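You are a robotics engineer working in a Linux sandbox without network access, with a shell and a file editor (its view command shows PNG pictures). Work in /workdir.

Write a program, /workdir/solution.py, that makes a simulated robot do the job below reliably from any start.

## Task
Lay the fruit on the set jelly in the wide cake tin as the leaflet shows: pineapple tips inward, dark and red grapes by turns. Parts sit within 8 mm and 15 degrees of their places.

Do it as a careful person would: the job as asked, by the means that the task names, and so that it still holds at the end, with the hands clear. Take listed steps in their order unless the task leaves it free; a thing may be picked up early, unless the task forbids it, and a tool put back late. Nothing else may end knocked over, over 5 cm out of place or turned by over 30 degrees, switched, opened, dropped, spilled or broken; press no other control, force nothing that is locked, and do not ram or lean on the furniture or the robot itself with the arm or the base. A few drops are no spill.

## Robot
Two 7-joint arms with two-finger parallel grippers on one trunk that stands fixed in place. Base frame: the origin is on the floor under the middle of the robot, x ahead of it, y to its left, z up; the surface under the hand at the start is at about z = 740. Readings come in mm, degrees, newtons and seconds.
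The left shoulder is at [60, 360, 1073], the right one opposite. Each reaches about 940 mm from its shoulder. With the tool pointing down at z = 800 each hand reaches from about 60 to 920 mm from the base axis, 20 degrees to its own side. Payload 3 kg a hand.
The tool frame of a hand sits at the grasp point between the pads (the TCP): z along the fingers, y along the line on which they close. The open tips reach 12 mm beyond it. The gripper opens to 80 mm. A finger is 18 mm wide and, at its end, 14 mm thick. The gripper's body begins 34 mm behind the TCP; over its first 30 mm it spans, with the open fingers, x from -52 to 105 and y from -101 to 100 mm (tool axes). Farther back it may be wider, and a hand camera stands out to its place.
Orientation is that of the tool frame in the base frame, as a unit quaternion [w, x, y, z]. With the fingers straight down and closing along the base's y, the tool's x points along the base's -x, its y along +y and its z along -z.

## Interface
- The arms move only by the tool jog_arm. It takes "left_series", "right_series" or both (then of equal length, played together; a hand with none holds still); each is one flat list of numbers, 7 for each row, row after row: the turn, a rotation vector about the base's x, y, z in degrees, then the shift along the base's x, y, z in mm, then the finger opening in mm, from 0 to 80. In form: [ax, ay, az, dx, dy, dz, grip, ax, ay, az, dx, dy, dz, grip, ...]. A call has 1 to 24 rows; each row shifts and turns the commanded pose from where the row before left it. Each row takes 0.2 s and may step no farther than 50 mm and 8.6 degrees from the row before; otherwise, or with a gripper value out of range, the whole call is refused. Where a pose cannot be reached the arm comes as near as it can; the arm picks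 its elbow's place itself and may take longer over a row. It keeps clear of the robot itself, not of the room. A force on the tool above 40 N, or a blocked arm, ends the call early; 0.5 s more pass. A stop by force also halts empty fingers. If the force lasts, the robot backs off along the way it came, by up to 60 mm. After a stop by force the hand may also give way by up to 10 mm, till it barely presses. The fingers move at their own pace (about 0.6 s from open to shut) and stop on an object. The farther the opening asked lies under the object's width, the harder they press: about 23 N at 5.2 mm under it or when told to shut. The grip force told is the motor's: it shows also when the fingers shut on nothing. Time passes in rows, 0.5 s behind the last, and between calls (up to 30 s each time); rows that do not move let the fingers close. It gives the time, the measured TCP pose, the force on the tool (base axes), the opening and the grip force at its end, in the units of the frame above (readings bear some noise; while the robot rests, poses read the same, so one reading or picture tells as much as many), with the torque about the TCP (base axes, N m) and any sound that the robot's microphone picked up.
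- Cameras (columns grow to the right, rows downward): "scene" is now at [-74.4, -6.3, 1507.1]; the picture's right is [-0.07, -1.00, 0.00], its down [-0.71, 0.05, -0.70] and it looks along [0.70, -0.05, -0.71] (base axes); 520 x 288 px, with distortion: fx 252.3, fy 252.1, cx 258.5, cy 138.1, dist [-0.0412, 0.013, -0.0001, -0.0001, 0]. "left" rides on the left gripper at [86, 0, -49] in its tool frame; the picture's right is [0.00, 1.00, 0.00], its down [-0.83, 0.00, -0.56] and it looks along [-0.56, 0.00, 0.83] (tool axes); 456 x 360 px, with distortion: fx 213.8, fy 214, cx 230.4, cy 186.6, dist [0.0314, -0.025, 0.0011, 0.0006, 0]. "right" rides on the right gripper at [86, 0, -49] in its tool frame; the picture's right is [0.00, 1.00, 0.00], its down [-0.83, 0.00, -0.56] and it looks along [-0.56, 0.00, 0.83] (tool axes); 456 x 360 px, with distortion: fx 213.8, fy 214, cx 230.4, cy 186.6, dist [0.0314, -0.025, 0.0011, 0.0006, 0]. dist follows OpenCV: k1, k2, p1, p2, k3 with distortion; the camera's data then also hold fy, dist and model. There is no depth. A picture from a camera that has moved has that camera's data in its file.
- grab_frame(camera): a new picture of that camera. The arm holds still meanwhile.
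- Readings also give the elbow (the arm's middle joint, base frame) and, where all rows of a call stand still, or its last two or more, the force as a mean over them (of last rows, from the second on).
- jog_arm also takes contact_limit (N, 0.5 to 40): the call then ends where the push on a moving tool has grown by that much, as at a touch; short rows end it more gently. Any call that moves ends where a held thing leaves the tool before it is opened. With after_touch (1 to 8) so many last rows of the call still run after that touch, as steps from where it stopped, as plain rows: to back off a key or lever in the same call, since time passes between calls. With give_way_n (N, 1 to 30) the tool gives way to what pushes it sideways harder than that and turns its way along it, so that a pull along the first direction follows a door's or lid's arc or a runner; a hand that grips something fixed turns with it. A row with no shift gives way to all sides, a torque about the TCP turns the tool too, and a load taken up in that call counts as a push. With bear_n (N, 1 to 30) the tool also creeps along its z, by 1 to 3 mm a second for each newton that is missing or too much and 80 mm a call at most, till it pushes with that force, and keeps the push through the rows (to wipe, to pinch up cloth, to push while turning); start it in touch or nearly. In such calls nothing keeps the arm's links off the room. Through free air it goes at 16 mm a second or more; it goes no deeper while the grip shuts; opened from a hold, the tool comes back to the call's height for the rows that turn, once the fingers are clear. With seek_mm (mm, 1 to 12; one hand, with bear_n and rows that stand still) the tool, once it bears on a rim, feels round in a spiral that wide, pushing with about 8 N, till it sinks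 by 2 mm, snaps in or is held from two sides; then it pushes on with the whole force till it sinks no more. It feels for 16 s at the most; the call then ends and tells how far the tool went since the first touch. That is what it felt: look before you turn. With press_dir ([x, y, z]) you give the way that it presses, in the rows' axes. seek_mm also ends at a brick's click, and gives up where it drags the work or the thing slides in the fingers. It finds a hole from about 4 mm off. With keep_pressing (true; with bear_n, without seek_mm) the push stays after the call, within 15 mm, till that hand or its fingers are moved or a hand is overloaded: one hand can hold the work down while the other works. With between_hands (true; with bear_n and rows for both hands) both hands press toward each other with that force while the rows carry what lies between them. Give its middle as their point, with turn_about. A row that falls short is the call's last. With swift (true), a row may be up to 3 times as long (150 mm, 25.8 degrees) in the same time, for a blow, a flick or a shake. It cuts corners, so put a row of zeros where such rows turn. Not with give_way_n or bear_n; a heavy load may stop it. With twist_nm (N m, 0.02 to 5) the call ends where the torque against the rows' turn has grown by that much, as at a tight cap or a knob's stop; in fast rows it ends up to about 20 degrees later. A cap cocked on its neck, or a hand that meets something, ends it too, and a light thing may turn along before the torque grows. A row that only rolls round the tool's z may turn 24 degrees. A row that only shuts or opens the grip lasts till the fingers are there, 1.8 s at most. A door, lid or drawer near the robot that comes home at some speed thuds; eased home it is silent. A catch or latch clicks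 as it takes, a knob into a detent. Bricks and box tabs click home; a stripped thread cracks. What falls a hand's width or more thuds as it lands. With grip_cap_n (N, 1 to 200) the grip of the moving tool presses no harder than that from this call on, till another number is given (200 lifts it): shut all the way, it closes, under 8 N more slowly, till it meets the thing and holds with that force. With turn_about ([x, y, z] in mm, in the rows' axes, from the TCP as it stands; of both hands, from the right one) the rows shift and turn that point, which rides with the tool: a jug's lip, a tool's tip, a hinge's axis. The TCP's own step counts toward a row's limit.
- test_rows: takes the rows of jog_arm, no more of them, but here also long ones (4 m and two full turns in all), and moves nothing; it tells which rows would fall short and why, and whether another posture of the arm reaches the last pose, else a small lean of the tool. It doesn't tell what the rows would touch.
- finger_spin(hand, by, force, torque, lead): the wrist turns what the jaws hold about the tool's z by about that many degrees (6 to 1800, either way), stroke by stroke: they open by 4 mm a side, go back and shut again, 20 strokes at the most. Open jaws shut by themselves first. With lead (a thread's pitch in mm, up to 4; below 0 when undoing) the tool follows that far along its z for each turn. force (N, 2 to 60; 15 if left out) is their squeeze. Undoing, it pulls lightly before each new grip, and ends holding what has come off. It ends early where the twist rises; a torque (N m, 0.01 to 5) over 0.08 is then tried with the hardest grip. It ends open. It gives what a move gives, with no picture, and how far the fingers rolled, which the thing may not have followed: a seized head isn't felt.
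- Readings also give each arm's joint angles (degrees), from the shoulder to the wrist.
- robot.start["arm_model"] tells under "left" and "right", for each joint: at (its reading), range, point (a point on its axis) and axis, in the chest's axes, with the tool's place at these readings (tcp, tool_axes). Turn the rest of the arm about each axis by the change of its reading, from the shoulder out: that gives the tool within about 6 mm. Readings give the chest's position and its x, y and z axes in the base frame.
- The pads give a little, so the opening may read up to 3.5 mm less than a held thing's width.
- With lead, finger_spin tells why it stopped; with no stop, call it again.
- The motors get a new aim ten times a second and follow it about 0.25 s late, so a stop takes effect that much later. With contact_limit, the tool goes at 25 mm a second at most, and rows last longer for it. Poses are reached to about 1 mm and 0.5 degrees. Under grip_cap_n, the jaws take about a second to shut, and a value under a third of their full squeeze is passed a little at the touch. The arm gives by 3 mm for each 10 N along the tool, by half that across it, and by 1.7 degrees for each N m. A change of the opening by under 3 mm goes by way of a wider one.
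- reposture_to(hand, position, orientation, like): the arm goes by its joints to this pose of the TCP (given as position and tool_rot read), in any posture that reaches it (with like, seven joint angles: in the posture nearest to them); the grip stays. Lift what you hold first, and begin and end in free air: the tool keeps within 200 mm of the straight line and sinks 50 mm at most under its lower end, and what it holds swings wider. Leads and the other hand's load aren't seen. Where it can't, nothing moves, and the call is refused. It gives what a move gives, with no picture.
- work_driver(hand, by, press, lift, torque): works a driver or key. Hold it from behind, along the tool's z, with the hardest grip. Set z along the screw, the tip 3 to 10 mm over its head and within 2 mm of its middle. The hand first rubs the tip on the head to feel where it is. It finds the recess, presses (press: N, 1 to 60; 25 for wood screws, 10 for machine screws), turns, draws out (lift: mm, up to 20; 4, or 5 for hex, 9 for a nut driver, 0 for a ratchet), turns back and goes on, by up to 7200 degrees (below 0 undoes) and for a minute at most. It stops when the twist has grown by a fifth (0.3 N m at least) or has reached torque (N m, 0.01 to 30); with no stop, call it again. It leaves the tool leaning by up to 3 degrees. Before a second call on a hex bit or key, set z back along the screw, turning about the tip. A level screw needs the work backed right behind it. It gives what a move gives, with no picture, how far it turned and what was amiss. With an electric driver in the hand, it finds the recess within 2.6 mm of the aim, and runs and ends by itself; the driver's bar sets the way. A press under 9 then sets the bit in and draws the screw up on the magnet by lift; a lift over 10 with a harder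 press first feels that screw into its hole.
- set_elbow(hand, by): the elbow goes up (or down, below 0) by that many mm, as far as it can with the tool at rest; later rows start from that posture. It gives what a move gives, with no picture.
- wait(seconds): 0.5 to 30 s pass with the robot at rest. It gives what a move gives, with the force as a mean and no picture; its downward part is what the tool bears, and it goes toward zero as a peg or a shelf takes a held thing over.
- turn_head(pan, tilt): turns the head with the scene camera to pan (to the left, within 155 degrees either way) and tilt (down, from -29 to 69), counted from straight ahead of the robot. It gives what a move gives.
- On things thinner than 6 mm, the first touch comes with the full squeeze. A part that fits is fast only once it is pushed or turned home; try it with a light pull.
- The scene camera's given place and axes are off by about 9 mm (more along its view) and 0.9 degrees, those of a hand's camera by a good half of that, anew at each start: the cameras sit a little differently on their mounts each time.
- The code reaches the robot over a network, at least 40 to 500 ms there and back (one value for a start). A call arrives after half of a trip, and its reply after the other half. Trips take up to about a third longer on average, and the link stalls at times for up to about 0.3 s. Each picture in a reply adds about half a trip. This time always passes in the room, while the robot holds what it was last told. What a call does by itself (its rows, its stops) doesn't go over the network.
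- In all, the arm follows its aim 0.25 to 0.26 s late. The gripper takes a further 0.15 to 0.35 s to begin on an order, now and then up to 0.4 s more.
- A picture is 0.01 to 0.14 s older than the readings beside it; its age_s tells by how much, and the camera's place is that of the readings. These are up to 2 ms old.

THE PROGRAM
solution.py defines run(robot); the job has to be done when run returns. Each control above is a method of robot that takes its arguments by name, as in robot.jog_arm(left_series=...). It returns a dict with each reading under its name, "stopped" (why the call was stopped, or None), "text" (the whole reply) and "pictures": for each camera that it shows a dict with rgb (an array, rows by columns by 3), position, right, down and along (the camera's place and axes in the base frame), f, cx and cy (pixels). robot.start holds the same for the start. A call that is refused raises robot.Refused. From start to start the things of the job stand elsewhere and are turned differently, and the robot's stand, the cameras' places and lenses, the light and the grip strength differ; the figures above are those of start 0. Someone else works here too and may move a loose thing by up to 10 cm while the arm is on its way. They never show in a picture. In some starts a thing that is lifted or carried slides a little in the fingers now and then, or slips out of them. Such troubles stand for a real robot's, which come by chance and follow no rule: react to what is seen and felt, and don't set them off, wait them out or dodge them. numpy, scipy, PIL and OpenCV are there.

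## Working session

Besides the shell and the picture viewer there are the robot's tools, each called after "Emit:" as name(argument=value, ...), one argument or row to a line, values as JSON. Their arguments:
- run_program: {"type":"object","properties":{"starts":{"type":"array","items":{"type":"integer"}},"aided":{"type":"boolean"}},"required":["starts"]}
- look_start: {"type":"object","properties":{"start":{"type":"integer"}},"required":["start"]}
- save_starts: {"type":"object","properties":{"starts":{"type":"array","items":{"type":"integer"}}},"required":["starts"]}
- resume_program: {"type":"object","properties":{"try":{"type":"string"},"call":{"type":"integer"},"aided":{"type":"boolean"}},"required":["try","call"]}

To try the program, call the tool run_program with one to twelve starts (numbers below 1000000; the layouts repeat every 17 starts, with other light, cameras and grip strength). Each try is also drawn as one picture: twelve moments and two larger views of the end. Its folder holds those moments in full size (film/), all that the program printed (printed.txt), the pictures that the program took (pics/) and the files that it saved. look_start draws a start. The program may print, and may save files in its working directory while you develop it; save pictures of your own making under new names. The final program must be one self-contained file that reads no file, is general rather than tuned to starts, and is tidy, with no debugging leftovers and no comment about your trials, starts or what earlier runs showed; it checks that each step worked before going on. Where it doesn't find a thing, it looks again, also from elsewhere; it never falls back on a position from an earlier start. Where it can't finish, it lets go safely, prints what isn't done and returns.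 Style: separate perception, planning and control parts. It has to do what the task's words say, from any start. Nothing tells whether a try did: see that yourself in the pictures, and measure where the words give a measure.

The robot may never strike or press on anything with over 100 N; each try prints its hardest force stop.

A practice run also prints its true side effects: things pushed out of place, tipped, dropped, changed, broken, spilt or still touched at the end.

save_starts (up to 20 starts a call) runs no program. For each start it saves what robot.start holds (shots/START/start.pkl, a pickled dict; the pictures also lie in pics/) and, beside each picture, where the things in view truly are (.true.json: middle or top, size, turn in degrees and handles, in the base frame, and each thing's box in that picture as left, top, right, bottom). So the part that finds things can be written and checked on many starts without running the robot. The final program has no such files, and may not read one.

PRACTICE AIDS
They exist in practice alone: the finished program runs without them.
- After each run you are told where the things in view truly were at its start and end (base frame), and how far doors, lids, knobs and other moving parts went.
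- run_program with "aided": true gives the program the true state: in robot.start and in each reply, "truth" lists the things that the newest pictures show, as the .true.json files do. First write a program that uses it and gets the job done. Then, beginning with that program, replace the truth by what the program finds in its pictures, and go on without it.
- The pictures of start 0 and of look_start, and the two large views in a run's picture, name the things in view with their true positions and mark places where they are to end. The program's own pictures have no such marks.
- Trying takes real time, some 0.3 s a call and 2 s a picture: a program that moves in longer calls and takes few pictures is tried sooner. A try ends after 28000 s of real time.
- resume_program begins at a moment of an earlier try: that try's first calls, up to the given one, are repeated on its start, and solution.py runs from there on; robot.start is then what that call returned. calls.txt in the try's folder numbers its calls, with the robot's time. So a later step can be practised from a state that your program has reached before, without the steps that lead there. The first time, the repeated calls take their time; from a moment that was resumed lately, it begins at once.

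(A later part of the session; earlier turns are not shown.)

```bash
cd /workdir && cat src/c_plan.py
```

```text
# =============================================================================
# Planning
# =============================================================================

SIDES = ("left", "right")
SHOULDERS = {"left": np.array([60.0, 360.0, 1073.0]), "right": np.array([60.0, -360.0, 1073.0])}
UPPER_ARM, FOREARM, FOREARM_KINK = 326.6, 392.8, 12.1
WRIST_BACK, WRIST_ASIDE = 207.0, 88.0     # the wrist's middle, from the TCP
LONGEST_SPAN, LEAST_BEND = 715.0, -28.0   # shoulder to wrist; forearm to tool
ROLL_MIDDLE, ROLL_PLAY = {"left": -45.0, "right": 45.0}, 160.0
EASY_REACH = 750.0                        # an upright hand gets this far from its shoulder with ease
POINTING_DOWN = np.diag([-1.0, 1.0, -1.0])
CAMERA_PLACE, CAMERA_AIM = np.array([86.0, 0.0, -49.0]), np.array([-0.56, 0.0, 0.828])    # in the tool frame

CARRY_HEIGHT = 90.0                       # of the TCP over the table
LEANS, BANKS = (0, 10, -12, 20, 30, 38, 45, 51), (0, -7, 7, -14, 14)
STEEPEST_LAYING = 30                      # the largest lean with which a piece is laid on the cake
TIP_GAPS = (2.0, 5.0, 8.5)                # fingertips over what the fruit lies on
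ASKEW_LEANS, ASKEW_GAPS = (-28, -14, 0, 15, 30, 42, 50), (2.0, 5.0, 8.5, 12.0, 16.0)
GRIP_SPARES, RELEASE_SPARES = (16.0, 11.0, 7.0, 4.0), (12.0, 8.0, 4.0)
AMPLE_ROOM, AMPLE_SLACK = 7.0, 20.0
STOPOVER_COST = 3.0
NEAT, PASSABLE = 0.45, 0.75               # shares of the allowed shift and turn


@dataclass(frozen=True, eq=False)
class Pose:
    """A pose of a hand.  At yaw 0 its camera is on the robot's side; a lean lifts the camera
    and a bank lifts one finger.  The yaw is not wrapped: it tells how the wrist has rolled."""
    position: np.ndarray
    yaw: float = 0.0
    lean: float = 0.0
    bank: float = 0.0

    @property
    def angles(self):
        return np.array([self.yaw, self.lean, self.bank], float)

    @cached_property
    def axes(self):
        return turn(Z_AXIS, self.yaw) @ turn(Y_AXIS, self.lean) @ POINTING_DOWN @ turn(X_AXIS, self.bank)

    def at_height(self, z):
        return replace(self, position=np.r_[self.position[:2], z])

    def toward(self, other, share):
        return Pose(self.position + share * (other.position - self.position),
                    *(self.angles + share * (other.angles - self.angles)))

    def steps_to(self, other, millimetres, degrees):
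        """How many steps of that size lead to the other pose, at the most."""
        yaw, lean, bank = np.abs(other.angles - self.angles)
        return max(np.linalg.norm(other.position - self.position) / millimetres, np.hypot(yaw + bank, lean) / degrees)

    def to_tool(self, fruit):
        return replace(fruit, middle=(fruit.middle - self.position) @ self.axes, axes=self.axes.T @ fruit.axes)

    def to_base(self, held):
        return replace(held, middle=self.axes @ held.middle + self.position, axes=self.axes @ held.axes)


def slant(up):
    """The lean and bank of a hand in whose frame this vector points up."""
    return float(np.degrees(np.arcsin(np.clip(up[0], -1, 1)))), float(np.degrees(np.arctan2(-up[1], -up[2])))


@dataclass(eq=False)
class Place:
    """Where a piece is to lie.  At a stopover it only waits for a better grip or the other hand."""
    kind: Kind
    foot: np.ndarray
    yaw: float
    is_stopover: bool = False
    cost: float = 0.0

    def misfit(self, fruit):
        """How far a piece is from lying here, as a share of what the task allows."""
        turned = 0.0 if self.kind.is_round else abs(wrap(fruit.yaw - self.yaw))
        return max(apart(fruit.middle, self.foot) / ALLOWED_SHIFT, max(turned, fruit.tilt) / ALLOWED_TURN,
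                   abs(fruit.foot - self.foot[2]) / ALLOWED_SHIFT)


@dataclass(eq=False)
class Grip:
    """How a hand takes a piece, and how the piece then sits in the tool frame."""
    side: str
    fruit: Fruit
    pose: Pose
    opening: float
    held: Fruit
    for_stopover: bool

    def resembles(self, other):
        return (np.linalg.norm(self.pose.position - other.pose.position) < 6
                and abs(self.pose.axes[:, 1] @ other.pose.axes[:, 1]) > np.cos(np.radians(12))
                and abs(self.pose.lean - other.pose.lean) < 12)


@dataclass(eq=False)
class Release:
    """How a hand leaves a piece on a place."""
    place: Place
    pose: Pose
    opening: float


# ---- The pattern ----------------------------------------------------------------

def leaflet_places(layout, kind):
    _, radius, bearings = LEAFLET_STEPS[KINDS.index(kind)]
    height = layout.table + JELLY_HEIGHT + KIWI.height * (kind in GRAPES)
    yaws = [angle + layout.pattern_angle for angle in bearings]
    return [Place(kind, np.r_[layout.tin.middle + radius * heading(yaw), height], yaw) for yaw in yaws]


def sort_out(layout, kind):
    """The places of a kind that are still open, and the pieces that are left for them."""
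    spare, open_places = [fruit for fruit in layout.fruit if fruit.kind is kind], []
    for place in leaflet_places(layout, kind):
        best = min(spare, key=place.misfit, default=None)
        if best is not None and place.misfit(best) <= PASSABLE:
            spare.remove(best)
        else:
            open_places.append(place)
    return open_places, spare


def open_counts(layout):
    """For each kind that is not all in place, in the leaflet's order, how many places are open."""
    return {kind: number for kind in KINDS if (number := len(sort_out(layout, kind)[0]))}


def strays(layout):
    """The pieces that lie askew, or in the tin but on no place."""
    return [fruit for kind in KINDS for fruit in sort_out(layout, kind)[1]
            if layout.in_tin(fruit.middle) or not layout.lies_flat(fruit)]


def is_pinned(layout, fruit):
    """Whether another piece lies on this one."""
    for other in layout.besides(fruit):
        is_raised = other.tilt > 1 or other.foot > layout.floor_at(other.middle) + 5
        if is_raised and other.middle[2] > fruit.middle[2] + 2:
            shadow = np.vstack([other.points, other.middle]) * (1, 1, 0) + fruit.foot * Z_AXIS
            if Layout().distance(shadow, [fruit]).min() < -2:
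                return True
    return False


def best_pattern_angle(layout):
    """How the pattern lies in the tin: as before, unless the tin has been turned with fruit in it."""
    def open_at(angle):
        return sum(open_counts(replace(layout, pattern_angle=angle)).values())

    angles = layout.pattern_angle + np.arange(-60, 60, 1.0)
    numbers = np.array([open_at(angle) for angle in angles])
    if numbers.min() > open_at(layout.pattern_angle) - 2:
        return layout.pattern_angle
    best = angles[numbers == numbers.min()]
    offsets = (best - best[0] + 60) % 120 - 60
    return float(best[0] + np.median(offsets[np.abs(offsets) < 15]))


# ---- Reach and room -------------------------------------------------------------

def azimuth(side, position):
    return float(bearing(position - SHOULDERS[side]))


def shoulder_from_wrist(side, pose):
    """The shoulder's place in the tool's axes, from the wrist's height on the tool's axis."""
    return (SHOULDERS[side] - pose.position) @ pose.axes + WRIST_BACK * Z_AXIS


def rolled(side, position, yaw, lean=0.0, bank=0.0):
    """That pose, with its yaw taken the way round in which the wrist can roll."""
    pose = Pose(np.asarray(position, float), yaw, lean, bank)
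    roll = ROLL_MIDDLE[side] + wrap(bearing(shoulder_from_wrist(side, pose)) - ROLL_MIDDLE[side])
    rough_yaw = azimuth(side, pose.position) + roll
    return replace(pose, yaw=float(rough_yaw + wrap(yaw - rough_yaw)))


def arm_slack(side, pose):
    """The least that the arm has to spare in this pose, of length, wrist bend and wrist roll."""
    shoulder = shoulder_from_wrist(side, pose)
    out, above = np.hypot(*shoulder[:2]) - WRIST_ASIDE, -shoulder[2]
    span = np.hypot(above, out)
    at_wrist = np.arccos(min(1.0, (FOREARM ** 2 + span ** 2 - UPPER_ARM ** 2) / (2 * FOREARM * span)))
    bend = 90 - np.degrees(np.arctan2(above, out) + at_wrist) - FOREARM_KINK
    rough_roll = pose.yaw - azimuth(side, pose.position)
    roll = rough_roll + wrap(bearing(shoulder) - rough_roll)
    return min(LONGEST_SPAN - span, 2 * (bend - LEAST_BEND), 1.5 * (ROLL_PLAY - abs(roll - ROLL_MIDDLE[side])))


def lattice(xs, ys, zs, spacing):
    """Points that fill a box."""
    return box_corners(*(np.linspace(low, high, int(np.ceil(abs(high - low) / spacing)) + 1)
                         for low, high in (xs, ys, zs)))


def hand_body():
    """Points on the hand without its fingers: body, side box, camera, flange and wrist."""
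    ring = heading(np.arange(0, 360, 20))
    return np.vstack([
        lattice((-21, 21), (-102, 102), (-33, -33), 11), lattice((-21, 21), (-102, 102), (-60, -108), 24),
        lattice((-53, -30), (-16, 16), (-43, -80), 12), lattice((77, 108), (-13, 13), (-46, -82), 12),
        np.linspace((25, 0, -85), (80, 0, -62), 6), lattice((-30, 30), (44, 94), (-110, -150), 20),
        *[np.c_[ring * radius, np.full(len(ring), z)] for radius, z in ((46, -103), (46, -140), (56, -190), (56, -250))]])


HAND_BODY = hand_body()


@lru_cache(maxsize=None)
def hand_points(width, opening):
    """Points on the hand and on the space that its fingers sweep between two openings."""
    finger = np.vstack([
        lattice((-half_width, half_width), (width / 2 + inner, opening / 2 + outer), (z, z), 4.6)
        for half_width, inner, outer, z in ((FINGER_HALF_WIDTH, 0, PAD_THICKNESS, FINGER_TIP),
                                            (FINGER_HALF_WIDTH, 0, PAD_THICKNESS, 4),
                                            (FINGER_HALF_WIDTH, 0, PAD_THICKNESS, -5),
                                            (10, 14, 20.5, -13.5), (10.5, 18, 26, -22))])
    return np.vstack([HAND_BODY, finger, finger * (1, -1, 1)])


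def room(layout, poses, points, fruit=()):
    """How far the points of the tool frame stay from the things around, in all of these poses."""
    placed = np.vstack([points @ pose.axes.T + pose.position for pose in poses])
    return float(layout.distance(placed, [piece for piece in fruit if apart(piece.middle, poses[0].position) < 140]).min())


def shortfall(value, ample):
    return max(0.0, 1 - value / ample) ** 2


def width_in_grip(held):
    return round(float(np.ptp(held.points[:, 1])))


def cheapest_first(entries):
    """A lazy best-first search.  An entry is a cost with a result, or with a function that
    gives further entries, none of them cheaper."""
    order = count()
    heap = [(cost, next(order), item) for cost, item in entries]
    heapq.heapify(heap)
    while heap:
        _, _, item = heapq.heappop(heap)
        if callable(item):
            for cost, further in item():
                heapq.heappush(heap, (cost, next(order), further))
        else:
            yield item


# ---- Grips and releases -----------------------------------------------------------

def grip_styles(for_stopover, askew):
    """The slants and heights at which a hand may take a piece, with their costs."""
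    if askew:
        for lean, gap in product(ASKEW_LEANS, ASKEW_GAPS):
            yield abs(lean) / 60 + (gap - ASKEW_GAPS[0]) / 8, (lean, 0, gap)
        return
    for lean, bank, gap in product(LEANS, BANKS if for_stopover else (0,), TIP_GAPS):
        if (for_stopover or lean <= STEEPEST_LAYING) and (gap == TIP_GAPS[0] or not bank):
            yield abs(lean) / 15 + abs(bank) / 5 + (gap - TIP_GAPS[0]) / 2.5, (lean, bank, gap)


def grip_yaws(fruit, for_stopover):
    """The yaws at which a hand may take a piece, with their costs.  A wedge is best taken across."""
    if fruit.kind.is_round or fruit.tilt > 45:
        return [(0.0, yaw) for yaw in range(0, 360, 5 if for_stopover else 10)]
    return [(0.5 * (45 < offset % 180 < 135) + (abs((offset + 45) % 90 - 45) / 25) ** 2, fruit.yaw + offset)
            for offset in range(0, 360, 5 if for_stopover else 90)]


def levelling(up):
    """The lean and bank with which a hand holds a piece most nearly upright, and the tilt that is left.

    The piece's upward axis is given in the tool frame.
    """
    lean, bank = slant(up)
    if not (min(ASKEW_LEANS) < lean < max(LEANS) + 1 and abs(bank) < max(BANKS) + 1):
        lean, bank = float(np.clip(np.degrees(np.arctan2(up[0], -up[2])), min(ASKEW_LEANS), max(ASKEW_LEANS))), 0.0
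    return lean, bank, float(np.degrees(np.arccos(np.clip(Pose(np.zeros(3), 0.0, lean, bank).axes[2] @ up, -1, 1))))


def grip_search(layout, side, hand_yaw, fruit, for_stopover, least_room, base_cost):
    """Entries for cheapest_first that lead to the grips of one hand on one piece."""
    others, askew = layout.besides(fruit), not layout.lies_flat(fruit)
    body, foot = fruit.points - fruit.middle, fruit.foot

    def poses_in_style(cost, lean, bank, gap):
        for yaw_cost, yaw in grip_yaws(fruit, for_stopover):
            axes = Pose(fruit.middle, yaw, lean, bank).axes
            across = body @ axes[:, 1]
            width, closing = round(np.ptp(across)), np.r_[axes[:2, 1] / np.linalg.norm(axes[:2, 1]), 0]
            middle = fruit.middle + closing * (across.max() + across.min()) / 2
            lift = FINGER_HALF_WIDTH * abs(axes[2, 0]) - FINGER_TIP * axes[2, 2] + gap
            flanks = [across > across.max() - 2.6, across < across.min() + 2.6] if askew else [slice(None)]
            flank_top = fruit.middle[2] + min(body[flank, 2].max() for flank in flanks)
            if foot + gap + (width + 25) * abs(axes[2, 1]) > flank_top - 2.5:
                continue
            if askew:
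                yaw_cost += (levelling(fruit.axes[:, 2] @ axes)[2] + 60 * abs(fruit.axes[:, 2] @ closing)) / 20
            # Fingers that are open wide can stand off centre: one of them then sweeps the piece in.
            wide = [(opening, way) for opening, way in product((60, 80), (-1, 1))
                    if for_stopover and not askew and opening > width + 14]
            for opening, way in [(None, 0), *wide]:
                sweep = way and way * ((opening - width) / 2 - 3.5)
                height = foot + lift + ((opening or width + 10) / 2 + PAD_THICKNESS) * abs(axes[2, 1])
                pose = rolled(side, np.r_[(middle + sweep * closing)[:2], height], yaw, lean, bank)
                slack = arm_slack(side, pose)
                if slack > 0:
                    total = (cost + yaw_cost + abs(sweep) / 20 + 4 * shortfall(slack, AMPLE_SLACK)
                             + abs(pose.yaw - hand_yaw) / 400)
                    yield total, partial(with_room, total, pose, width, [opening] if way else width + np.array(GRIP_SPARES))

    def with_room(cost, pose, width, openings):
        best_space, best_opening = -np.inf, None
        for opening in openings:
            if (opening - width) / 2 > best_space:
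                space = min(room(layout, [pose], hand_points(width, opening), others), (opening - width) / 2)
                best_space, best_opening = max((best_space, best_opening), (space, opening), key=lambda pair: pair[0])
        lowest = (HAND_BODY @ pose.axes[2]).min() + pose.position[2]
        if best_space >= least_room and lowest > max(layout.table + TRAY_FLOOR, layout.floor_at(fruit.middle) + 2):
            held = pose.to_tool(fruit)
            closing = pose.axes[:, 1] * (1, 1, 0) @ pose.axes
            held.middle -= closing * (held.points[:, 1].max() + held.points[:, 1].min()) / 2
            yield cost + 6 * shortfall(best_space, AMPLE_ROOM), Grip(side, fruit, pose, best_opening, held, for_stopover)

    return [(base_cost + cost, partial(poses_in_style, base_cost + cost, *style))
            for cost, style in grip_styles(for_stopover, askew)]


def release_pose(side, held, place, yaw, lean, bank):
    """The pose with these angles in which a held piece, or failing that the hand, comes down to a place."""
    at_origin, width = Pose(np.zeros(3), yaw, lean, bank), width_in_grip(held)
    hanging = at_origin.to_base(held)
    lowest = min(hanging.foot, (hand_points(width, width) @ at_origin.axes[2]).min() - 1)
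    return rolled(side, place.foot - np.r_[hanging.middle[:2], lowest], yaw, lean, bank)


def releases(layout, side, hand_yaw, held, places, others, least_room):
    """The ways in which a hand can leave a held piece on one of the places, the best first."""
    width = width_in_grip(held)
    level_lean, bank, _ = levelling(held.axes[:, 2])

    def poses_on(cost, place, lean):
        fitting_yaw = place.yaw - (0.0 if held.kind.is_round else Pose(np.zeros(3), 0.0, lean, bank).to_base(held).yaw)
        for offset in range(-180, 180, 10) if held.kind.is_round or place.is_stopover else (0,):
            pose = release_pose(side, held, place, fitting_yaw + offset, lean, bank)
            slack = arm_slack(side, pose)
            if slack > 0:
                total = (cost + 2 * shortfall(slack, AMPLE_SLACK) + abs(pose.yaw - hand_yaw) / 400
                         + (not held.kind.is_round) * abs(offset) / 200)
                yield total, partial(with_room, total, place, pose)

    def with_room(cost, place, pose):
        piece = held.points + TIP_GAPS[0] * pose.axes[2]
        space, spare = max((min(room(layout, [pose], np.vstack([hand_points(width, width + spare), piece]), others),
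                                spare / 2 + 2), spare) for spare in RELEASE_SPARES)
        if space >= least_room:
            yield cost + 3 * shortfall(space, AMPLE_ROOM), Release(place, pose, width + spare)

    # At a stopover a piece may come down on its edge, so the hand can lean less than it should.
    return cheapest_first([(cost, partial(poses_on, cost, place, level_lean - less))
                           for place in places
                           for less in ((0, 10, 20) if place.is_stopover and level_lean > 25 else (0,))
                           for cost in [place.cost + less / 10]])


def serving_sides(place):
    """The hands that reach a place best."""
    reaches = {side: apart(place.foot, SHOULDERS[side]) for side in SIDES}
    return [side for side in SIDES if reaches[side] <= max(EASY_REACH, min(reaches.values()))]


def stopovers(layout, side, fruit, final_place):
    """Free spots where one hand can put a piece down on its way to a place in the tin."""
    servers = serving_sides(final_place)
    spots = grid(layout.tin.middle, (330, 600), 30.0)
    others, places = layout.besides(fruit), []
    for spot, space in zip(spots, layout.distance(np.c_[spots, np.full(len(spots), layout.table)], others)):
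        reaches = {hand: apart(spot, SHOULDERS[hand]) for hand in SIDES}
        if space > 40 and reaches[side] < EASY_REACH and not layout.in_tin(spot) and layout.beyond_work_area(spot) < 10:
            too_far = max(0.0, min(reaches[server] for server in servers) - EASY_REACH)
            cost = apart(spot, fruit.middle) / 400 + max(0.0, 70 - space) / 30 + 3 * (too_far > 0) + too_far / 100
            places.append(Place(fruit.kind, np.r_[spot, layout.floor_at(spot)], final_place.yaw, True, cost))
    chosen = []
    for place in sorted(places, key=lambda place: place.cost):
        if len(chosen) < 6 and all(apart(place.foot, other.foot) > 70 for other in chosen):
            chosen.append(place)
    return chosen


# ---- Routes and viewpoints --------------------------------------------------------

def hover(layout, pose):
    return pose.at_height(layout.table + CARRY_HEIGHT)


def route(layout, side, start, goal):
    """Poses that lead from one pose over the fruit to another, clear of the leaflet; None if none do."""
    points = hand_points(FULL_OPENING, FULL_OPENING)
    least_room = min(AMPLE_ROOM, room(layout, [start, goal], points) - 0.5)
    least_slack = min(0.0, arm_slack(side, start) - 1.0)

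    def is_clear(first, last):
        poses = [first.toward(last, share) for share in np.linspace(0, 1, int(first.steps_to(last, 12.0, 6.0)) + 2)]
        return all(arm_slack(side, pose) >= least_slack for pose in poses) and room(layout, poses, points) >= least_room

    def ways_out(pose):
        """Poses drawn back toward the robot and more upright, from which the hand may turn."""
        yield 0.0, pose
        ahead = azimuth(side, pose.position)
        upright_yaw = np.clip(pose.yaw, *(ahead + ROLL_MIDDLE[side] + np.array([-140, 140])))
        for by, direction, share in product((70, 140, 220), (0, -30, 30), (0.0, 1.0)):
            upright = Pose(pose.position - np.r_[by * heading(ahead + direction), 0.0], upright_yaw)
            drawn_back = replace(pose.toward(upright, share * by / 220), position=upright.position)
            if (share == 0 or pose.lean > 5) and is_clear(pose, drawn_back):
                yield by, drawn_back

    if is_clear(start, goal):
        return [goal]
    for (_, out), (_, back) in sorted(product(ways_out(start), ways_out(goal)), key=lambda way: way[0][0] + way[1][0]):
        if is_clear(out, back):
            return [out, back, goal]
    return None


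def viewpoints(layout, side, hand_yaw, point, distance, taken):
    """Poses whose camera is aimed at a point from another side than the views taken, the best first."""
    earlier = [(point - view.position) / np.linalg.norm(point - view.position) for view in taken]
    options = []
    for yaw, lean, farther in product(range(0, 360, 20), (0, -20, 25, 50), (0, 50, 130)):
        axes = Pose(point, yaw, lean).axes
        pose = rolled(side, point - axes @ (CAMERA_PLACE + (distance + farther) * CAMERA_AIM), yaw, lean)
        if pose.position[2] >= layout.table + CARRY_HEIGHT and arm_slack(side, pose) > 5:
            sameness = sum(shortfall(np.degrees(np.arccos(min(1.0, line @ axes @ CAMERA_AIM))), 60.0) for line in earlier)
            off_middle = abs(pose.yaw - azimuth(side, point) - ROLL_MIDDLE[side])
            options.append((farther / 60 + abs(lean) / 30 + abs(pose.yaw - hand_yaw) / 400 + 10 * sameness
                            + 0.5 * (not taken and off_middle < 80), pose))
    return (pose for _, pose in sorted(options, key=lambda option: option[0]) if room(layout, [pose], HAND_BODY) > 8)


def calibration_poses(layout, side, fruit):
    """Close looks from several sides and slants at a spot with much fruit round it."""
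    def looks(spot):
        ahead = azimuth(side, spot.middle)
        poses = []
        for yaw, lean, back, height in ((-90, 0, 0, 110), (0, -20, 45, 120), (0, 25, -50, 100),
                                        (90, 0, 0, 110), (4 * ROLL_MIDDLE[side], 0, 0, 110)):
            position = np.r_[spot.middle[:2] - back * heading(ahead + yaw), layout.table + height]
            poses.append(Pose(position, ahead + yaw, lean))
        return sorted(poses, key=lambda pose: pose.yaw * ROLL_MIDDLE[side])

    def company(spot):
        return sum(np.exp(-(apart(spot.middle, other.middle) / 150) ** 2) for other in fruit)

    for spot in sorted(fruit, key=company, reverse=True):
        poses = looks(spot)
        if min(arm_slack(side, pose) for pose in poses) > 5 and room(layout, poses, HAND_BODY) > 25:
            yield poses


# ---- Choosing a move --------------------------------------------------------------

def moves(layout, hands, pieces, places, ways, least_room):
    """Grips on one of the pieces, the best first, each with its best releases.

    The hands are given as side: (yaw, cost).  The ways tell whether a grip is to lay the
    piece on one of the places (False), to bring it to a stopover (True), or either.
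    """
    entries = [entry for (side, (yaw, cost)), fruit, for_stopover in product(hands.items(), pieces, ways)
               if not is_pinned(layout, fruit) and (for_stopover or layout.lies_flat(fruit))
               for entry in grip_search(layout, side, yaw, fruit, for_stopover, least_room, cost + STOPOVER_COST * for_stopover)]
    dead_ends = set()
    for grip in cheapest_first(entries):
        seat = grip.held.axes[:, 2] if grip.fruit.kind.is_round else grip.held.axes.ravel()
        hold = (grip.side, grip.for_stopover, grip.fruit.kind, *np.round([*seat * 20, *grip.held.middle]))
        if hold in dead_ends:
            continue
        targets = stopovers(layout, grip.side, grip.fruit, places[0]) if grip.for_stopover else places
        options = list(islice(releases(layout, grip.side, grip.pose.yaw, grip.held, targets,
                                       layout.besides(grip.fruit), least_room), 3))
        if options:
            yield grip, options
        else:
            dead_ends.add(hold)


def visit(layout, side, start, stops):
    """The poses by which a hand comes down from above to each of the stops in turn, or None."""
    poses = [start]
    for stop in stops:
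        way = route(layout, side, poses[-1], hover(layout, stop))
        if way is None:
            return None
        poses += [*way, stop, way[-1]]
    return poses[1:-1]
```

```bash
cd /workdir && cat src/d_ctrl.py src/e_job.py
```

```text
# =============================================================================
# Control
# =============================================================================

MOST_ROWS, ROW_LENGTH, ROW_TURN = 24, 44.0, 8.0
GRIP_FORCE, TOUCH_FORCE = 5.0, 1.5


class Interrupted(Exception):
    """A move did not go as planned; the scene has to be looked at again."""


class Arm:
    """One arm with its hand and camera.  Every move starts from the pose last measured."""

    def __init__(self, robot, side):
        self.robot, self.side, self.camera = robot, side, Camera()
        self.opening = FULL_OPENING
        self.load = None      # the piece in the fingers, in the tool frame
        self._read(robot.start)

    def _read(self, reply):
        w, x, y, z = reply[f"{self.side}_tool_rot"]
        self.axes = Rotation.from_quat([x, y, z, w]).as_matrix()
        self.width = reply[f"{self.side}_gripper_width"]
        self.pose = rolled(self.side, reply[f"{self.side}_position"], bearing(-self.axes[:, 0]), *slant(self.axes[2]))

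    def _series(self, poses):
        position, axes, series = self.pose.position, self.axes, []
        for pose in poses:
            turning = Rotation.from_matrix(pose.axes @ axes.T).as_rotvec(degrees=True)
            series += [*turning, *(pose.position - position), self.opening]
            position, axes = pose.position, pose.axes
        return [round(float(number), 3) for number in series]

    def _jog(self, series, **options):
        """Run rows; returns why they were stopped, or None."""
        for first in range(0, len(series), 7 * MOST_ROWS):
            reply = self.robot.jog_arm(**{f"{self.side}_series": series[first:first + 7 * MOST_ROWS]}, **options)
            self._read(reply)
            if self.load and (self.width < 0.5 * width_in_grip(self.load) or "left the tool" in str(reply["stopped"])):
                name, self.load = self.load.kind.name, None
                raise Interrupted(f"the {name} has slipped out")
            if reply["stopped"]:
                return reply["stopped"]
        return None

    def can_follow(self, poses):
        """Whether the arm itself finds all of these poses in reach, one after the other."""
        legs = []
        for first, last in zip([self.pose, *poses], poses):
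            parts = int(first.steps_to(last, 2000.0, 100.0)) + 1
            legs += [first.toward(last, (index + 1) / parts) for index in range(parts)]
        try:
            reply = self.robot.test_rows(**{f"{self.side}_series": self._series(legs[:MOST_ROWS])})
        except self.robot.Refused:
            return False
        return "fall short" not in reply["text"]

    def follow(self, poses, opening=None):
        """Go through the poses in free air, easing into and out of the motion."""
        self.opening = self.opening if opening is None else opening
        corners = [self.pose, *poses]
        lengths = [first.steps_to(last, ROW_LENGTH, ROW_TURN) + 1e-6 for first, last in zip(corners, poses)]
        stations = np.r_[0, np.cumsum(lengths)]
        row_count = int(stations[-1] + 2.9)
        speeds = [min(1.0, 0.4 * (row + 1), 0.3 * (row_count - row)) for row in range(row_count)]
        rows = []
        for station in np.cumsum(speeds) / sum(speeds) * stations[-1]:
            leg = min(np.searchsorted(stations, station) - 1, len(poses) - 1)
            rows.append(corners[leg].toward(corners[leg + 1], (station - stations[leg]) / lengths[leg]))
        stopped = self._jog(self._series(rows))
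        if stopped or self.pose.steps_to(poses[-1], 12.0, 5.0) > 1:
            raise Interrupted(stopped or f"the {self.side} hand fell short")

    def settle(self, pose):
        """Go to a pose close by, unless the hand is all but there."""
        for _ in range(2):
            if self.pose.steps_to(pose, 2.5, 2.0) > 1:
                self.follow([pose])

    def lower(self, pose, creep, beyond=0.0):
        """Line up over a pose and go down to it and beyond, creeping over the last part.

        Returns whether something was touched on the way.
        """
        top, end = self.pose.position[2], pose.position[2] - beyond
        creep_from = np.clip(pose.position[2] + creep, end, top - 2)
        heights = np.r_[top - 1, np.linspace(top - 1, creep_from, int((top - creep_from) / ROW_LENGTH) + 2)[1:],
                        np.linspace(creep_from, end, int((creep_from - end) / 1.5) + 2)[1:]]
        return self._jog(self._series([pose.at_height(z) for z in heights]), contact_limit=TOUCH_FORCE) is not None

    def rise(self, z):
        if self.pose.position[2] < z - 2:
            self.follow([self.pose.at_height(z)])

    def set_opening(self, opening):
        """Open the fingers, or with 0 shut them softly on what is between them."""
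        self.load, self.opening = None, float(np.clip(opening, 0.0, FULL_OPENING))
        self._jog(([0.0] * 6 + [self.opening]) * 4, grip_cap_n=GRIP_FORCE)

    def look(self, at_load=False):
        picture = self.robot.grab_frame(camera=self.side)["pictures"][self.side]
        return View(picture, self.camera, self.pose.position, self.axes, self.width, None if at_load else self.load)


# =============================================================================
# The job
# =============================================================================

SURVEY_HEIGHT = 290.0                     # of the TCP over the table
SURVEY_SPOTS = {"left": ((450, 580), (450, 250), (690, 250), (690, 580)),
                "right": ((450, -380), (450, -50), (690, -50), (690, -380))}
PARKED = {"left": Pose(np.array([350.0, 450.0, 1000.0])), "right": Pose(np.array([350.0, -450.0, 1000.0]))}
STUDY_DISTANCE, STUDY_RADIUS, INSPECTION_DISTANCE = 175.0, 70.0, 205.0
MOST_ACTIONS, MOST_STOPOVERS_IN_A_ROW = 130, 4


class CannotFinish(Exception):
    """The job cannot go on."""


class Job:
    def __init__(self, robot):
        self.arms = {side: Arm(robot, side) for side in SIDES}
        self.arm = self.arms["left"]      # the one at work; the other is parked
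        self.layout = Layout()
        self.last_views = []
        self.failed_grips = []
        self.stopovers_in_a_row = 0
        self.inspected_with = None        # the kinds that were still to lay at the last inspection

    # ---- Getting about ------------------------------------------------------------

    def use(self, side):
        """Change to the arm of that side, with the other one out of its way."""
        if side != self.arm.side:
            self.park()
            self.arm = self.arms[side]

    def park(self):
        self.arm.rise(self.layout.table + CARRY_HEIGHT)
        self.travel(PARKED[self.arm.side])

    def travel(self, goal, opening=None):
        arm = self.arm
        way = route(self.layout, arm.side, arm.pose, goal)
        if way is None:
            raise Interrupted(f"there is no clear way for the {arm.side} hand")
        if arm.pose.steps_to(goal, 2.5, 2.0) > 1 or opening not in (None, arm.opening):
            arm.follow(way, opening)

    def can_visit(self, *stops):
        poses = visit(self.layout, self.arm.side, self.arm.pose, stops)
        return poses is not None and self.arm.can_follow(poses)

    def look_from(self, poses):
        """A picture from the first of these poses that the hand can get to, or None."""
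        arm = self.arm
        arm.rise(self.layout.table + CARRY_HEIGHT)
        for pose in islice(poses, 12):
            way = route(self.layout, arm.side, arm.pose, pose)
            if way and arm.can_follow(way):
                arm.follow(way, None if arm.load else FULL_OPENING)
                return arm.look()
        return None

    # ---- Finding things -----------------------------------------------------------

    def sweep(self, side, yaw=0.0):
        """Pictures of one half of the table from high above."""
        self.use(side)
        views = [self.look_from([rolled(side, np.r_[spot, self.layout.table + SURVEY_HEIGHT], yaw)])
                 for spot in SURVEY_SPOTS[side]]
        return [view for view in views if view]

    def survey(self):
        """Find all things, and how each camera sits on its hand."""
        layout = self.layout
        self.use("right")
        views = {side: self.sweep(side) for side in SIDES}
        for side in SIDES:
            self.arms[side].camera.table_colour = measure_table_colour(views[side])
        find_footings(layout, views["left"] + views["right"])
        for yaw in (90.0, -90.0):
            if layout.tin is None or layout.leaflet is None:
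                for side in SIDES:
                    views[side] += self.sweep(side, yaw)
                find_footings(layout, views["left"] + views["right"])
        if layout.tin is None or layout.leaflet is None:
            raise CannotFinish("the tin or the leaflet was not found")
        high_views = views["left"] + views["right"]
        layout.table += np.mean([self.calibrate(side, views[side]) for side in reversed(SIDES)])
        for side in SIDES:
            calibrate(self.arms[side].camera, views[side], layout, heights_known=True)
        layout.tin = fit_wire(high_views, TIN_WIRE, layout.tin, layout.table, may_turn=False)
        layout.leaflet = fit_wire(high_views, LEAFLET_WIRE, layout.leaflet, layout.table)
        layout.trays = [fit_wire(high_views, TRAY_WIRE, tray, layout.table) for tray in layout.trays]
        gather_fruit(layout, views["left"] + views["right"])
        layout.mark_work_area()

    def calibrate(self, side, views):
        """Add close pictures to the views till they give the camera's mounting; returns the table's rise."""
        self.use(side)
        sightings = [(view, fruit) for view in views for fruit in find_fruit(view, self.layout)]
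        fruit = [group[0][1] for group in group_sightings(sightings, 26.0)]
        for poses in islice(calibration_poses(self.layout, side, fruit), 3):
            close_views = [view for view in (self.look_from([pose]) for pose in poses) if view]
            rise = calibrate(self.arm.camera, views + close_views, self.layout, heights_known=False)
            if rise is not None:
                views += close_views
                return rise
        raise CannotFinish(f"the {side} camera could not be calibrated")

    def circle(self, point, distance):
        """Pictures of a point from three sides."""
        reaches = {side: apart(point, SHOULDERS[side]) for side in SIDES}
        if not self.arm.load and reaches[self.arm.side] > EASY_REACH - 80:
            self.use(min(SIDES, key=reaches.get))
        self.last_views = views = []
        for _ in range(3):
            view = self.look_from(viewpoints(self.layout, self.arm.side, self.arm.pose.yaw, point, distance, views))
            views += [view] if view else []
        return views

    def study(self, point):
        """Settle which pieces lie round a point, and how."""
        layout = self.layout
        point = np.r_[point[:2], layout.floor_at(point) + 8]
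        views = self.circle(point, STUDY_DISTANCE)
        if apart(point, layout.tin.middle) < TIN_OUTER + 30 or has_moved(views, TIN_WIRE, layout.tin, layout.table):
            self.inspected_with = None
        review(layout, views, point, STUDY_RADIUS)

    def find_tin(self):
        """Measure the tin from close by, wherever it has gone; returns the pictures."""
        layout = self.layout
        for _ in range(4):
            views = self.circle(np.r_[layout.tin.middle, layout.table + JELLY_HEIGHT], INSPECTION_DISTANCE)
            tin = follow_footing(views, TIN_WIRE, layout.tin, layout.table)
            is_close = tin is not None and apart(tin.middle, layout.tin.middle) < 4
            tin = tin or follow_footing(self.sweep(self.arm.side), TIN_WIRE, layout.tin, layout.table)
            if tin and not is_close:
                layout.fruit = [fruit for fruit in layout.fruit if not layout.in_tin(fruit.middle)]
            layout.tin = tin or layout.tin
            if is_close:
                return views
        raise CannotFinish("the tin was not found again")

    def inspect_tin(self):
        """Settle where the tin stands and what lies in it."""
        layout = self.layout
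        review(layout, self.find_tin(), np.r_[layout.tin.middle, layout.table + JELLY_HEIGHT], TIN_OUTER)
        layout.pattern_angle = best_pattern_angle(layout)
        self.inspected_with = list(open_counts(layout))

    def search(self, kind):
        """Follow up each patch of a missing piece's colour, in the last pictures and then all over the table."""
        layout, tried = self.layout, []
        sweeps = (self.sweep(side, yaw) for yaw, side in product((0.0, 90.0, -90.0, 180.0), SIDES))
        for views in chain([self.last_views], sweeps):
            for spot in [spot for view in views for spot in leads(view, layout, kind)]:
                if all(apart(spot, other) > 30 for other in tried):
                    tried.append(spot)
                    self.study(spot)
                    if not layout.lacks(kind):
                        return
        raise CannotFinish(f"a {kind.name} was not found")

    # ---- Choosing a move ------------------------------------------------------------

    def choose_move(self, pieces, places, ways, sides=SIDES):
        """The best grip and release that the arm confirms it can reach, or None."""
        for least_room in (0.5, -3.0):
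            hands = {side: (self.arms[side].pose.yaw, 0.5 * (side != self.arm.side)) for side in sides}
            untried = (move for move in moves(self.layout, hands, pieces, places, ways, least_room)
                       if not any(move[0].resembles(grip) for grip in self.failed_grips))
            for grip, options in islice(untried, 40):
                self.use(grip.side)
                if self.can_visit(grip.pose):
                    release = next((option for option in options if self.can_visit(grip.pose, option.pose)), None)
                    if release:
                        return grip, release
        return None

    def move_one(self, pieces, is_due):
        """Lay one of these pieces of a kind if they are due, or else bring it to a better spot.

        If none can be got at, a piece that is in the way is put aside.
        """
        layout, kind = self.layout, pieces[0].kind
        places = sort_out(layout, kind)[0] or leaflet_places(layout, kind)
        may_stop_over = self.stopovers_in_a_row < MOST_STOPOVERS_IN_A_ROW or not is_due
        ways = [False] * is_due + [True] * may_stop_over
        move = self.choose_move(pieces, places, ways)
        if move is None:
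            self.failed_grips.clear()
            neighbours = sorted(layout.besides(pieces[0]), key=lambda other: apart(other.middle, pieces[0].middle))
            ways = [True]
            move = next(filter(None, (self.choose_move([other], places, ways) for other in neighbours[:3]
                                      if apart(other.middle, pieces[0].middle) < 80)), None)
        if move is None:
            raise CannotFinish(f"no way was found to move a {kind.name}")
        grip, release = self.approach(move[0], places, ways)
        self.stopovers_in_a_row = (self.stopovers_in_a_row + layout.lies_flat(grip.fruit)) * grip.for_stopover
        piece = self.carry(grip, release)
        for _ in range(2):
            if release.place.is_stopover or release.place.misfit(piece) <= NEAT:
                break
            touch_up = self.choose_move([piece], [release.place], [False], [self.arm.side])
            if touch_up is None:
                break
            piece = self.carry(*touch_up)

    # ---- Taking and laying a piece ----------------------------------------------------

    def approach(self, grip, places, ways):
        """Bring the hand over a piece, and settle grip and release by a close look."""
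        layout, arm, fruit = self.layout, self.arm, grip.fruit
        self.travel(hover(layout, grip.pose), grip.opening)
        view = arm.look()
        if not confirm(view, layout, fruit) and not fruit.is_studied:
            raise Interrupted(f"the {fruit.kind.name} does not show as expected")
        for other in layout.besides(fruit):
            if apart(other.middle, fruit.middle) < 90:
                confirm(view, layout, other)
        move = self.choose_move([fruit], places, ways, [arm.side])
        if move is None:
            raise Interrupted(f"no grip is left on the {fruit.kind.name}")
        return move

    def carry(self, grip, release):
        """Move a piece; returns it as it then lies."""
        was_askew = not self.layout.lies_flat(grip.fruit)
        self.take(grip)
        return self.deliver(release, was_askew)

    def take(self, grip):
        """Grip the piece and lift it."""
        layout, arm = self.layout, self.arm
        self.travel(hover(layout, grip.pose), grip.opening)
        arm.settle(hover(layout, grip.pose))
        if abs(arm.width - grip.opening) > 1.5:
            arm.set_opening(grip.opening)
        self.failed_grips.append(grip)
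        if arm.lower(grip.pose, creep=4):
            if arm.pose.position[2] > grip.pose.position[2] + 2.5:
                raise Interrupted("the fingers met something on their way down")
            arm.rise(arm.pose.position[2] + 2.1)
        arm.set_opening(0.0)
        if not 0.6 < arm.width / width_in_grip(grip.held) < 1.25:
            raise Interrupted(f"the fingers did not get the {grip.held.kind.name}")
        self.failed_grips.pop()
        arm.load, layout.fruit = grip.held, layout.besides(grip.fruit)
        arm.rise(layout.table + CARRY_HEIGHT)

    def deliver(self, release, was_askew):
        """Carry the load over its place, lay it down and see how it lies; returns the piece."""
        layout, arm, place = self.layout, self.arm, release.place
        self.travel(hover(layout, release.pose))
        if not place.is_stopover and has_moved([arm.look()], TIN_WIRE, layout.tin, layout.table):
            before = layout.tin.middle
            self.inspect_tin()
            if apart(before, layout.tin.middle) > 2:
                raise Interrupted("the tin has been moved")
            self.travel(hover(layout, release.pose))
        piece = self.set_down(release)
        layout.fruit.append(piece)
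        arm.rise(layout.table + CARRY_HEIGHT)
        view = arm.look()
        if not place.is_stopover and has_moved([view], TIN_WIRE, layout.tin, layout.table):
            self.inspected_with = None
            raise Interrupted("the tin may have been moved")
        if was_askew or not confirm(view, layout, piece):
            raise Interrupted(f"it is not sure how the {piece.kind.name} lies")
        return piece

    def set_down(self, release):
        """Lower the load till it touches, make up for a slide in the fingers, and let go."""
        layout, arm, pose, place = self.layout, self.arm, release.pose, release.place
        arm.settle(hover(layout, pose))
        for may_correct in (not place.is_stopover, False):
            leeway = 16 if place.is_stopover else 9
            touched = arm.lower(pose, creep=leeway - 2, beyond=7)
            if not touched or arm.pose.position[2] > pose.position[2] + leeway:
                raise Interrupted(f"the {place.kind.name} did not come down on its place")
            piece = laid_flat(layout, arm.pose.to_base(arm.load))
            slide = measure_slide(arm.look(at_load=True), piece) if may_correct else np.zeros(3)
            corrected = replace(pose, position=pose.position - slide)
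            hand = hand_points(round(arm.width), round(release.opening))
            if np.linalg.norm(slide) < 3 or arm_slack(arm.side, corrected) < -5 or room(layout, [corrected], hand, layout.fruit) < 0:
                break
            arm.load, pose = replace(arm.load, middle=arm.load.middle + slide @ arm.axes), corrected
            arm.rise(arm.pose.position[2] + 6)
            arm.settle(pose.at_height(arm.pose.position[2]))
        arm.set_opening(release.opening)
        return piece

    def put_aside(self):
        """Leave the load on a free spot, from where it can be taken anew."""
        layout, arm = self.layout, self.arm
        spots = stopovers(layout, arm.side, arm.pose.to_base(arm.load), leaflet_places(layout, arm.load.kind)[0])
        options = releases(layout, arm.side, arm.pose.yaw, arm.load, spots, layout.fruit, 0.5)
        release = next((option for option in islice(options, 20) if self.can_visit(option.pose)), None)
        if release is None:
            raise CannotFinish(f"there is no room to put the {arm.load.kind.name} down")
        self.deliver(release, was_askew=True)

    def get_clear(self):
        """Lift the hand; fingers that are shut on anything but a load open first."""
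        arm = self.arm
        if arm.opening == 0 and not arm.load:
            arm.set_opening(arm.width + 8)
        arm.rise(self.layout.table + CARRY_HEIGHT)

    # ---- The steps of the leaflet -------------------------------------------------------

    def act(self):
        """Do the next thing that the state of the table calls for; returns False when nothing is left."""
        layout = self.layout
        to_lay, lost = list(open_counts(layout)), [kind for kind in KINDS if layout.lacks(kind)]
        loose = [fruit for fruit in strays(layout) if not is_pinned(layout, fruit)]
        if to_lay != self.inspected_with:
            self.inspect_tin()
        elif self.arm.load:
            self.put_aside()
        elif loose:
            stray = max(loose, key=lambda fruit: fruit.top - fruit.kind.height)
            self.move_one([stray], is_due=to_lay[:1] == [stray.kind])
        elif lost:
            self.search(lost[0])
        elif to_lay:
            self.move_one(sort_out(layout, to_lay[0])[1], is_due=True)
        else:
            return False
        return True

    def lay_fruit(self):
        trouble_spot = None
        for _ in range(MOST_ACTIONS):
            try:
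                if trouble_spot is not None:
                    self.get_clear()
                    self.study(trouble_spot)
                    trouble_spot = None
                elif not self.act():
                    return
            except Interrupted as reason:
                print(f"Looking again: {reason}.")
                trouble_spot = self.arm.pose.position if trouble_spot is None else trouble_spot
        raise CannotFinish("too many tries were needed")

    def withdraw(self):
        """End with the hands empty and clear of the table."""
        with suppress(Interrupted, CannotFinish):
            self.get_clear()
            if self.arm.load:
                self.put_aside()
        with suppress(Interrupted):
            self.park()


def run(robot):
    job = Job(robot)
    try:
        job.survey()
        job.lay_fruit()
        print("The fruit lies in the tin as the leaflet shows.")
    except (CannotFinish, Interrupted, robot.Refused) as reason:
        left_over = open_counts(job.layout) if job.layout.tin else NEEDED
        print(f"Not finished: {reason}. Still to lay:", ", ".join(f"{number} x {kind.name}" for kind, number in left_over.items()))
    job.withdraw()
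```

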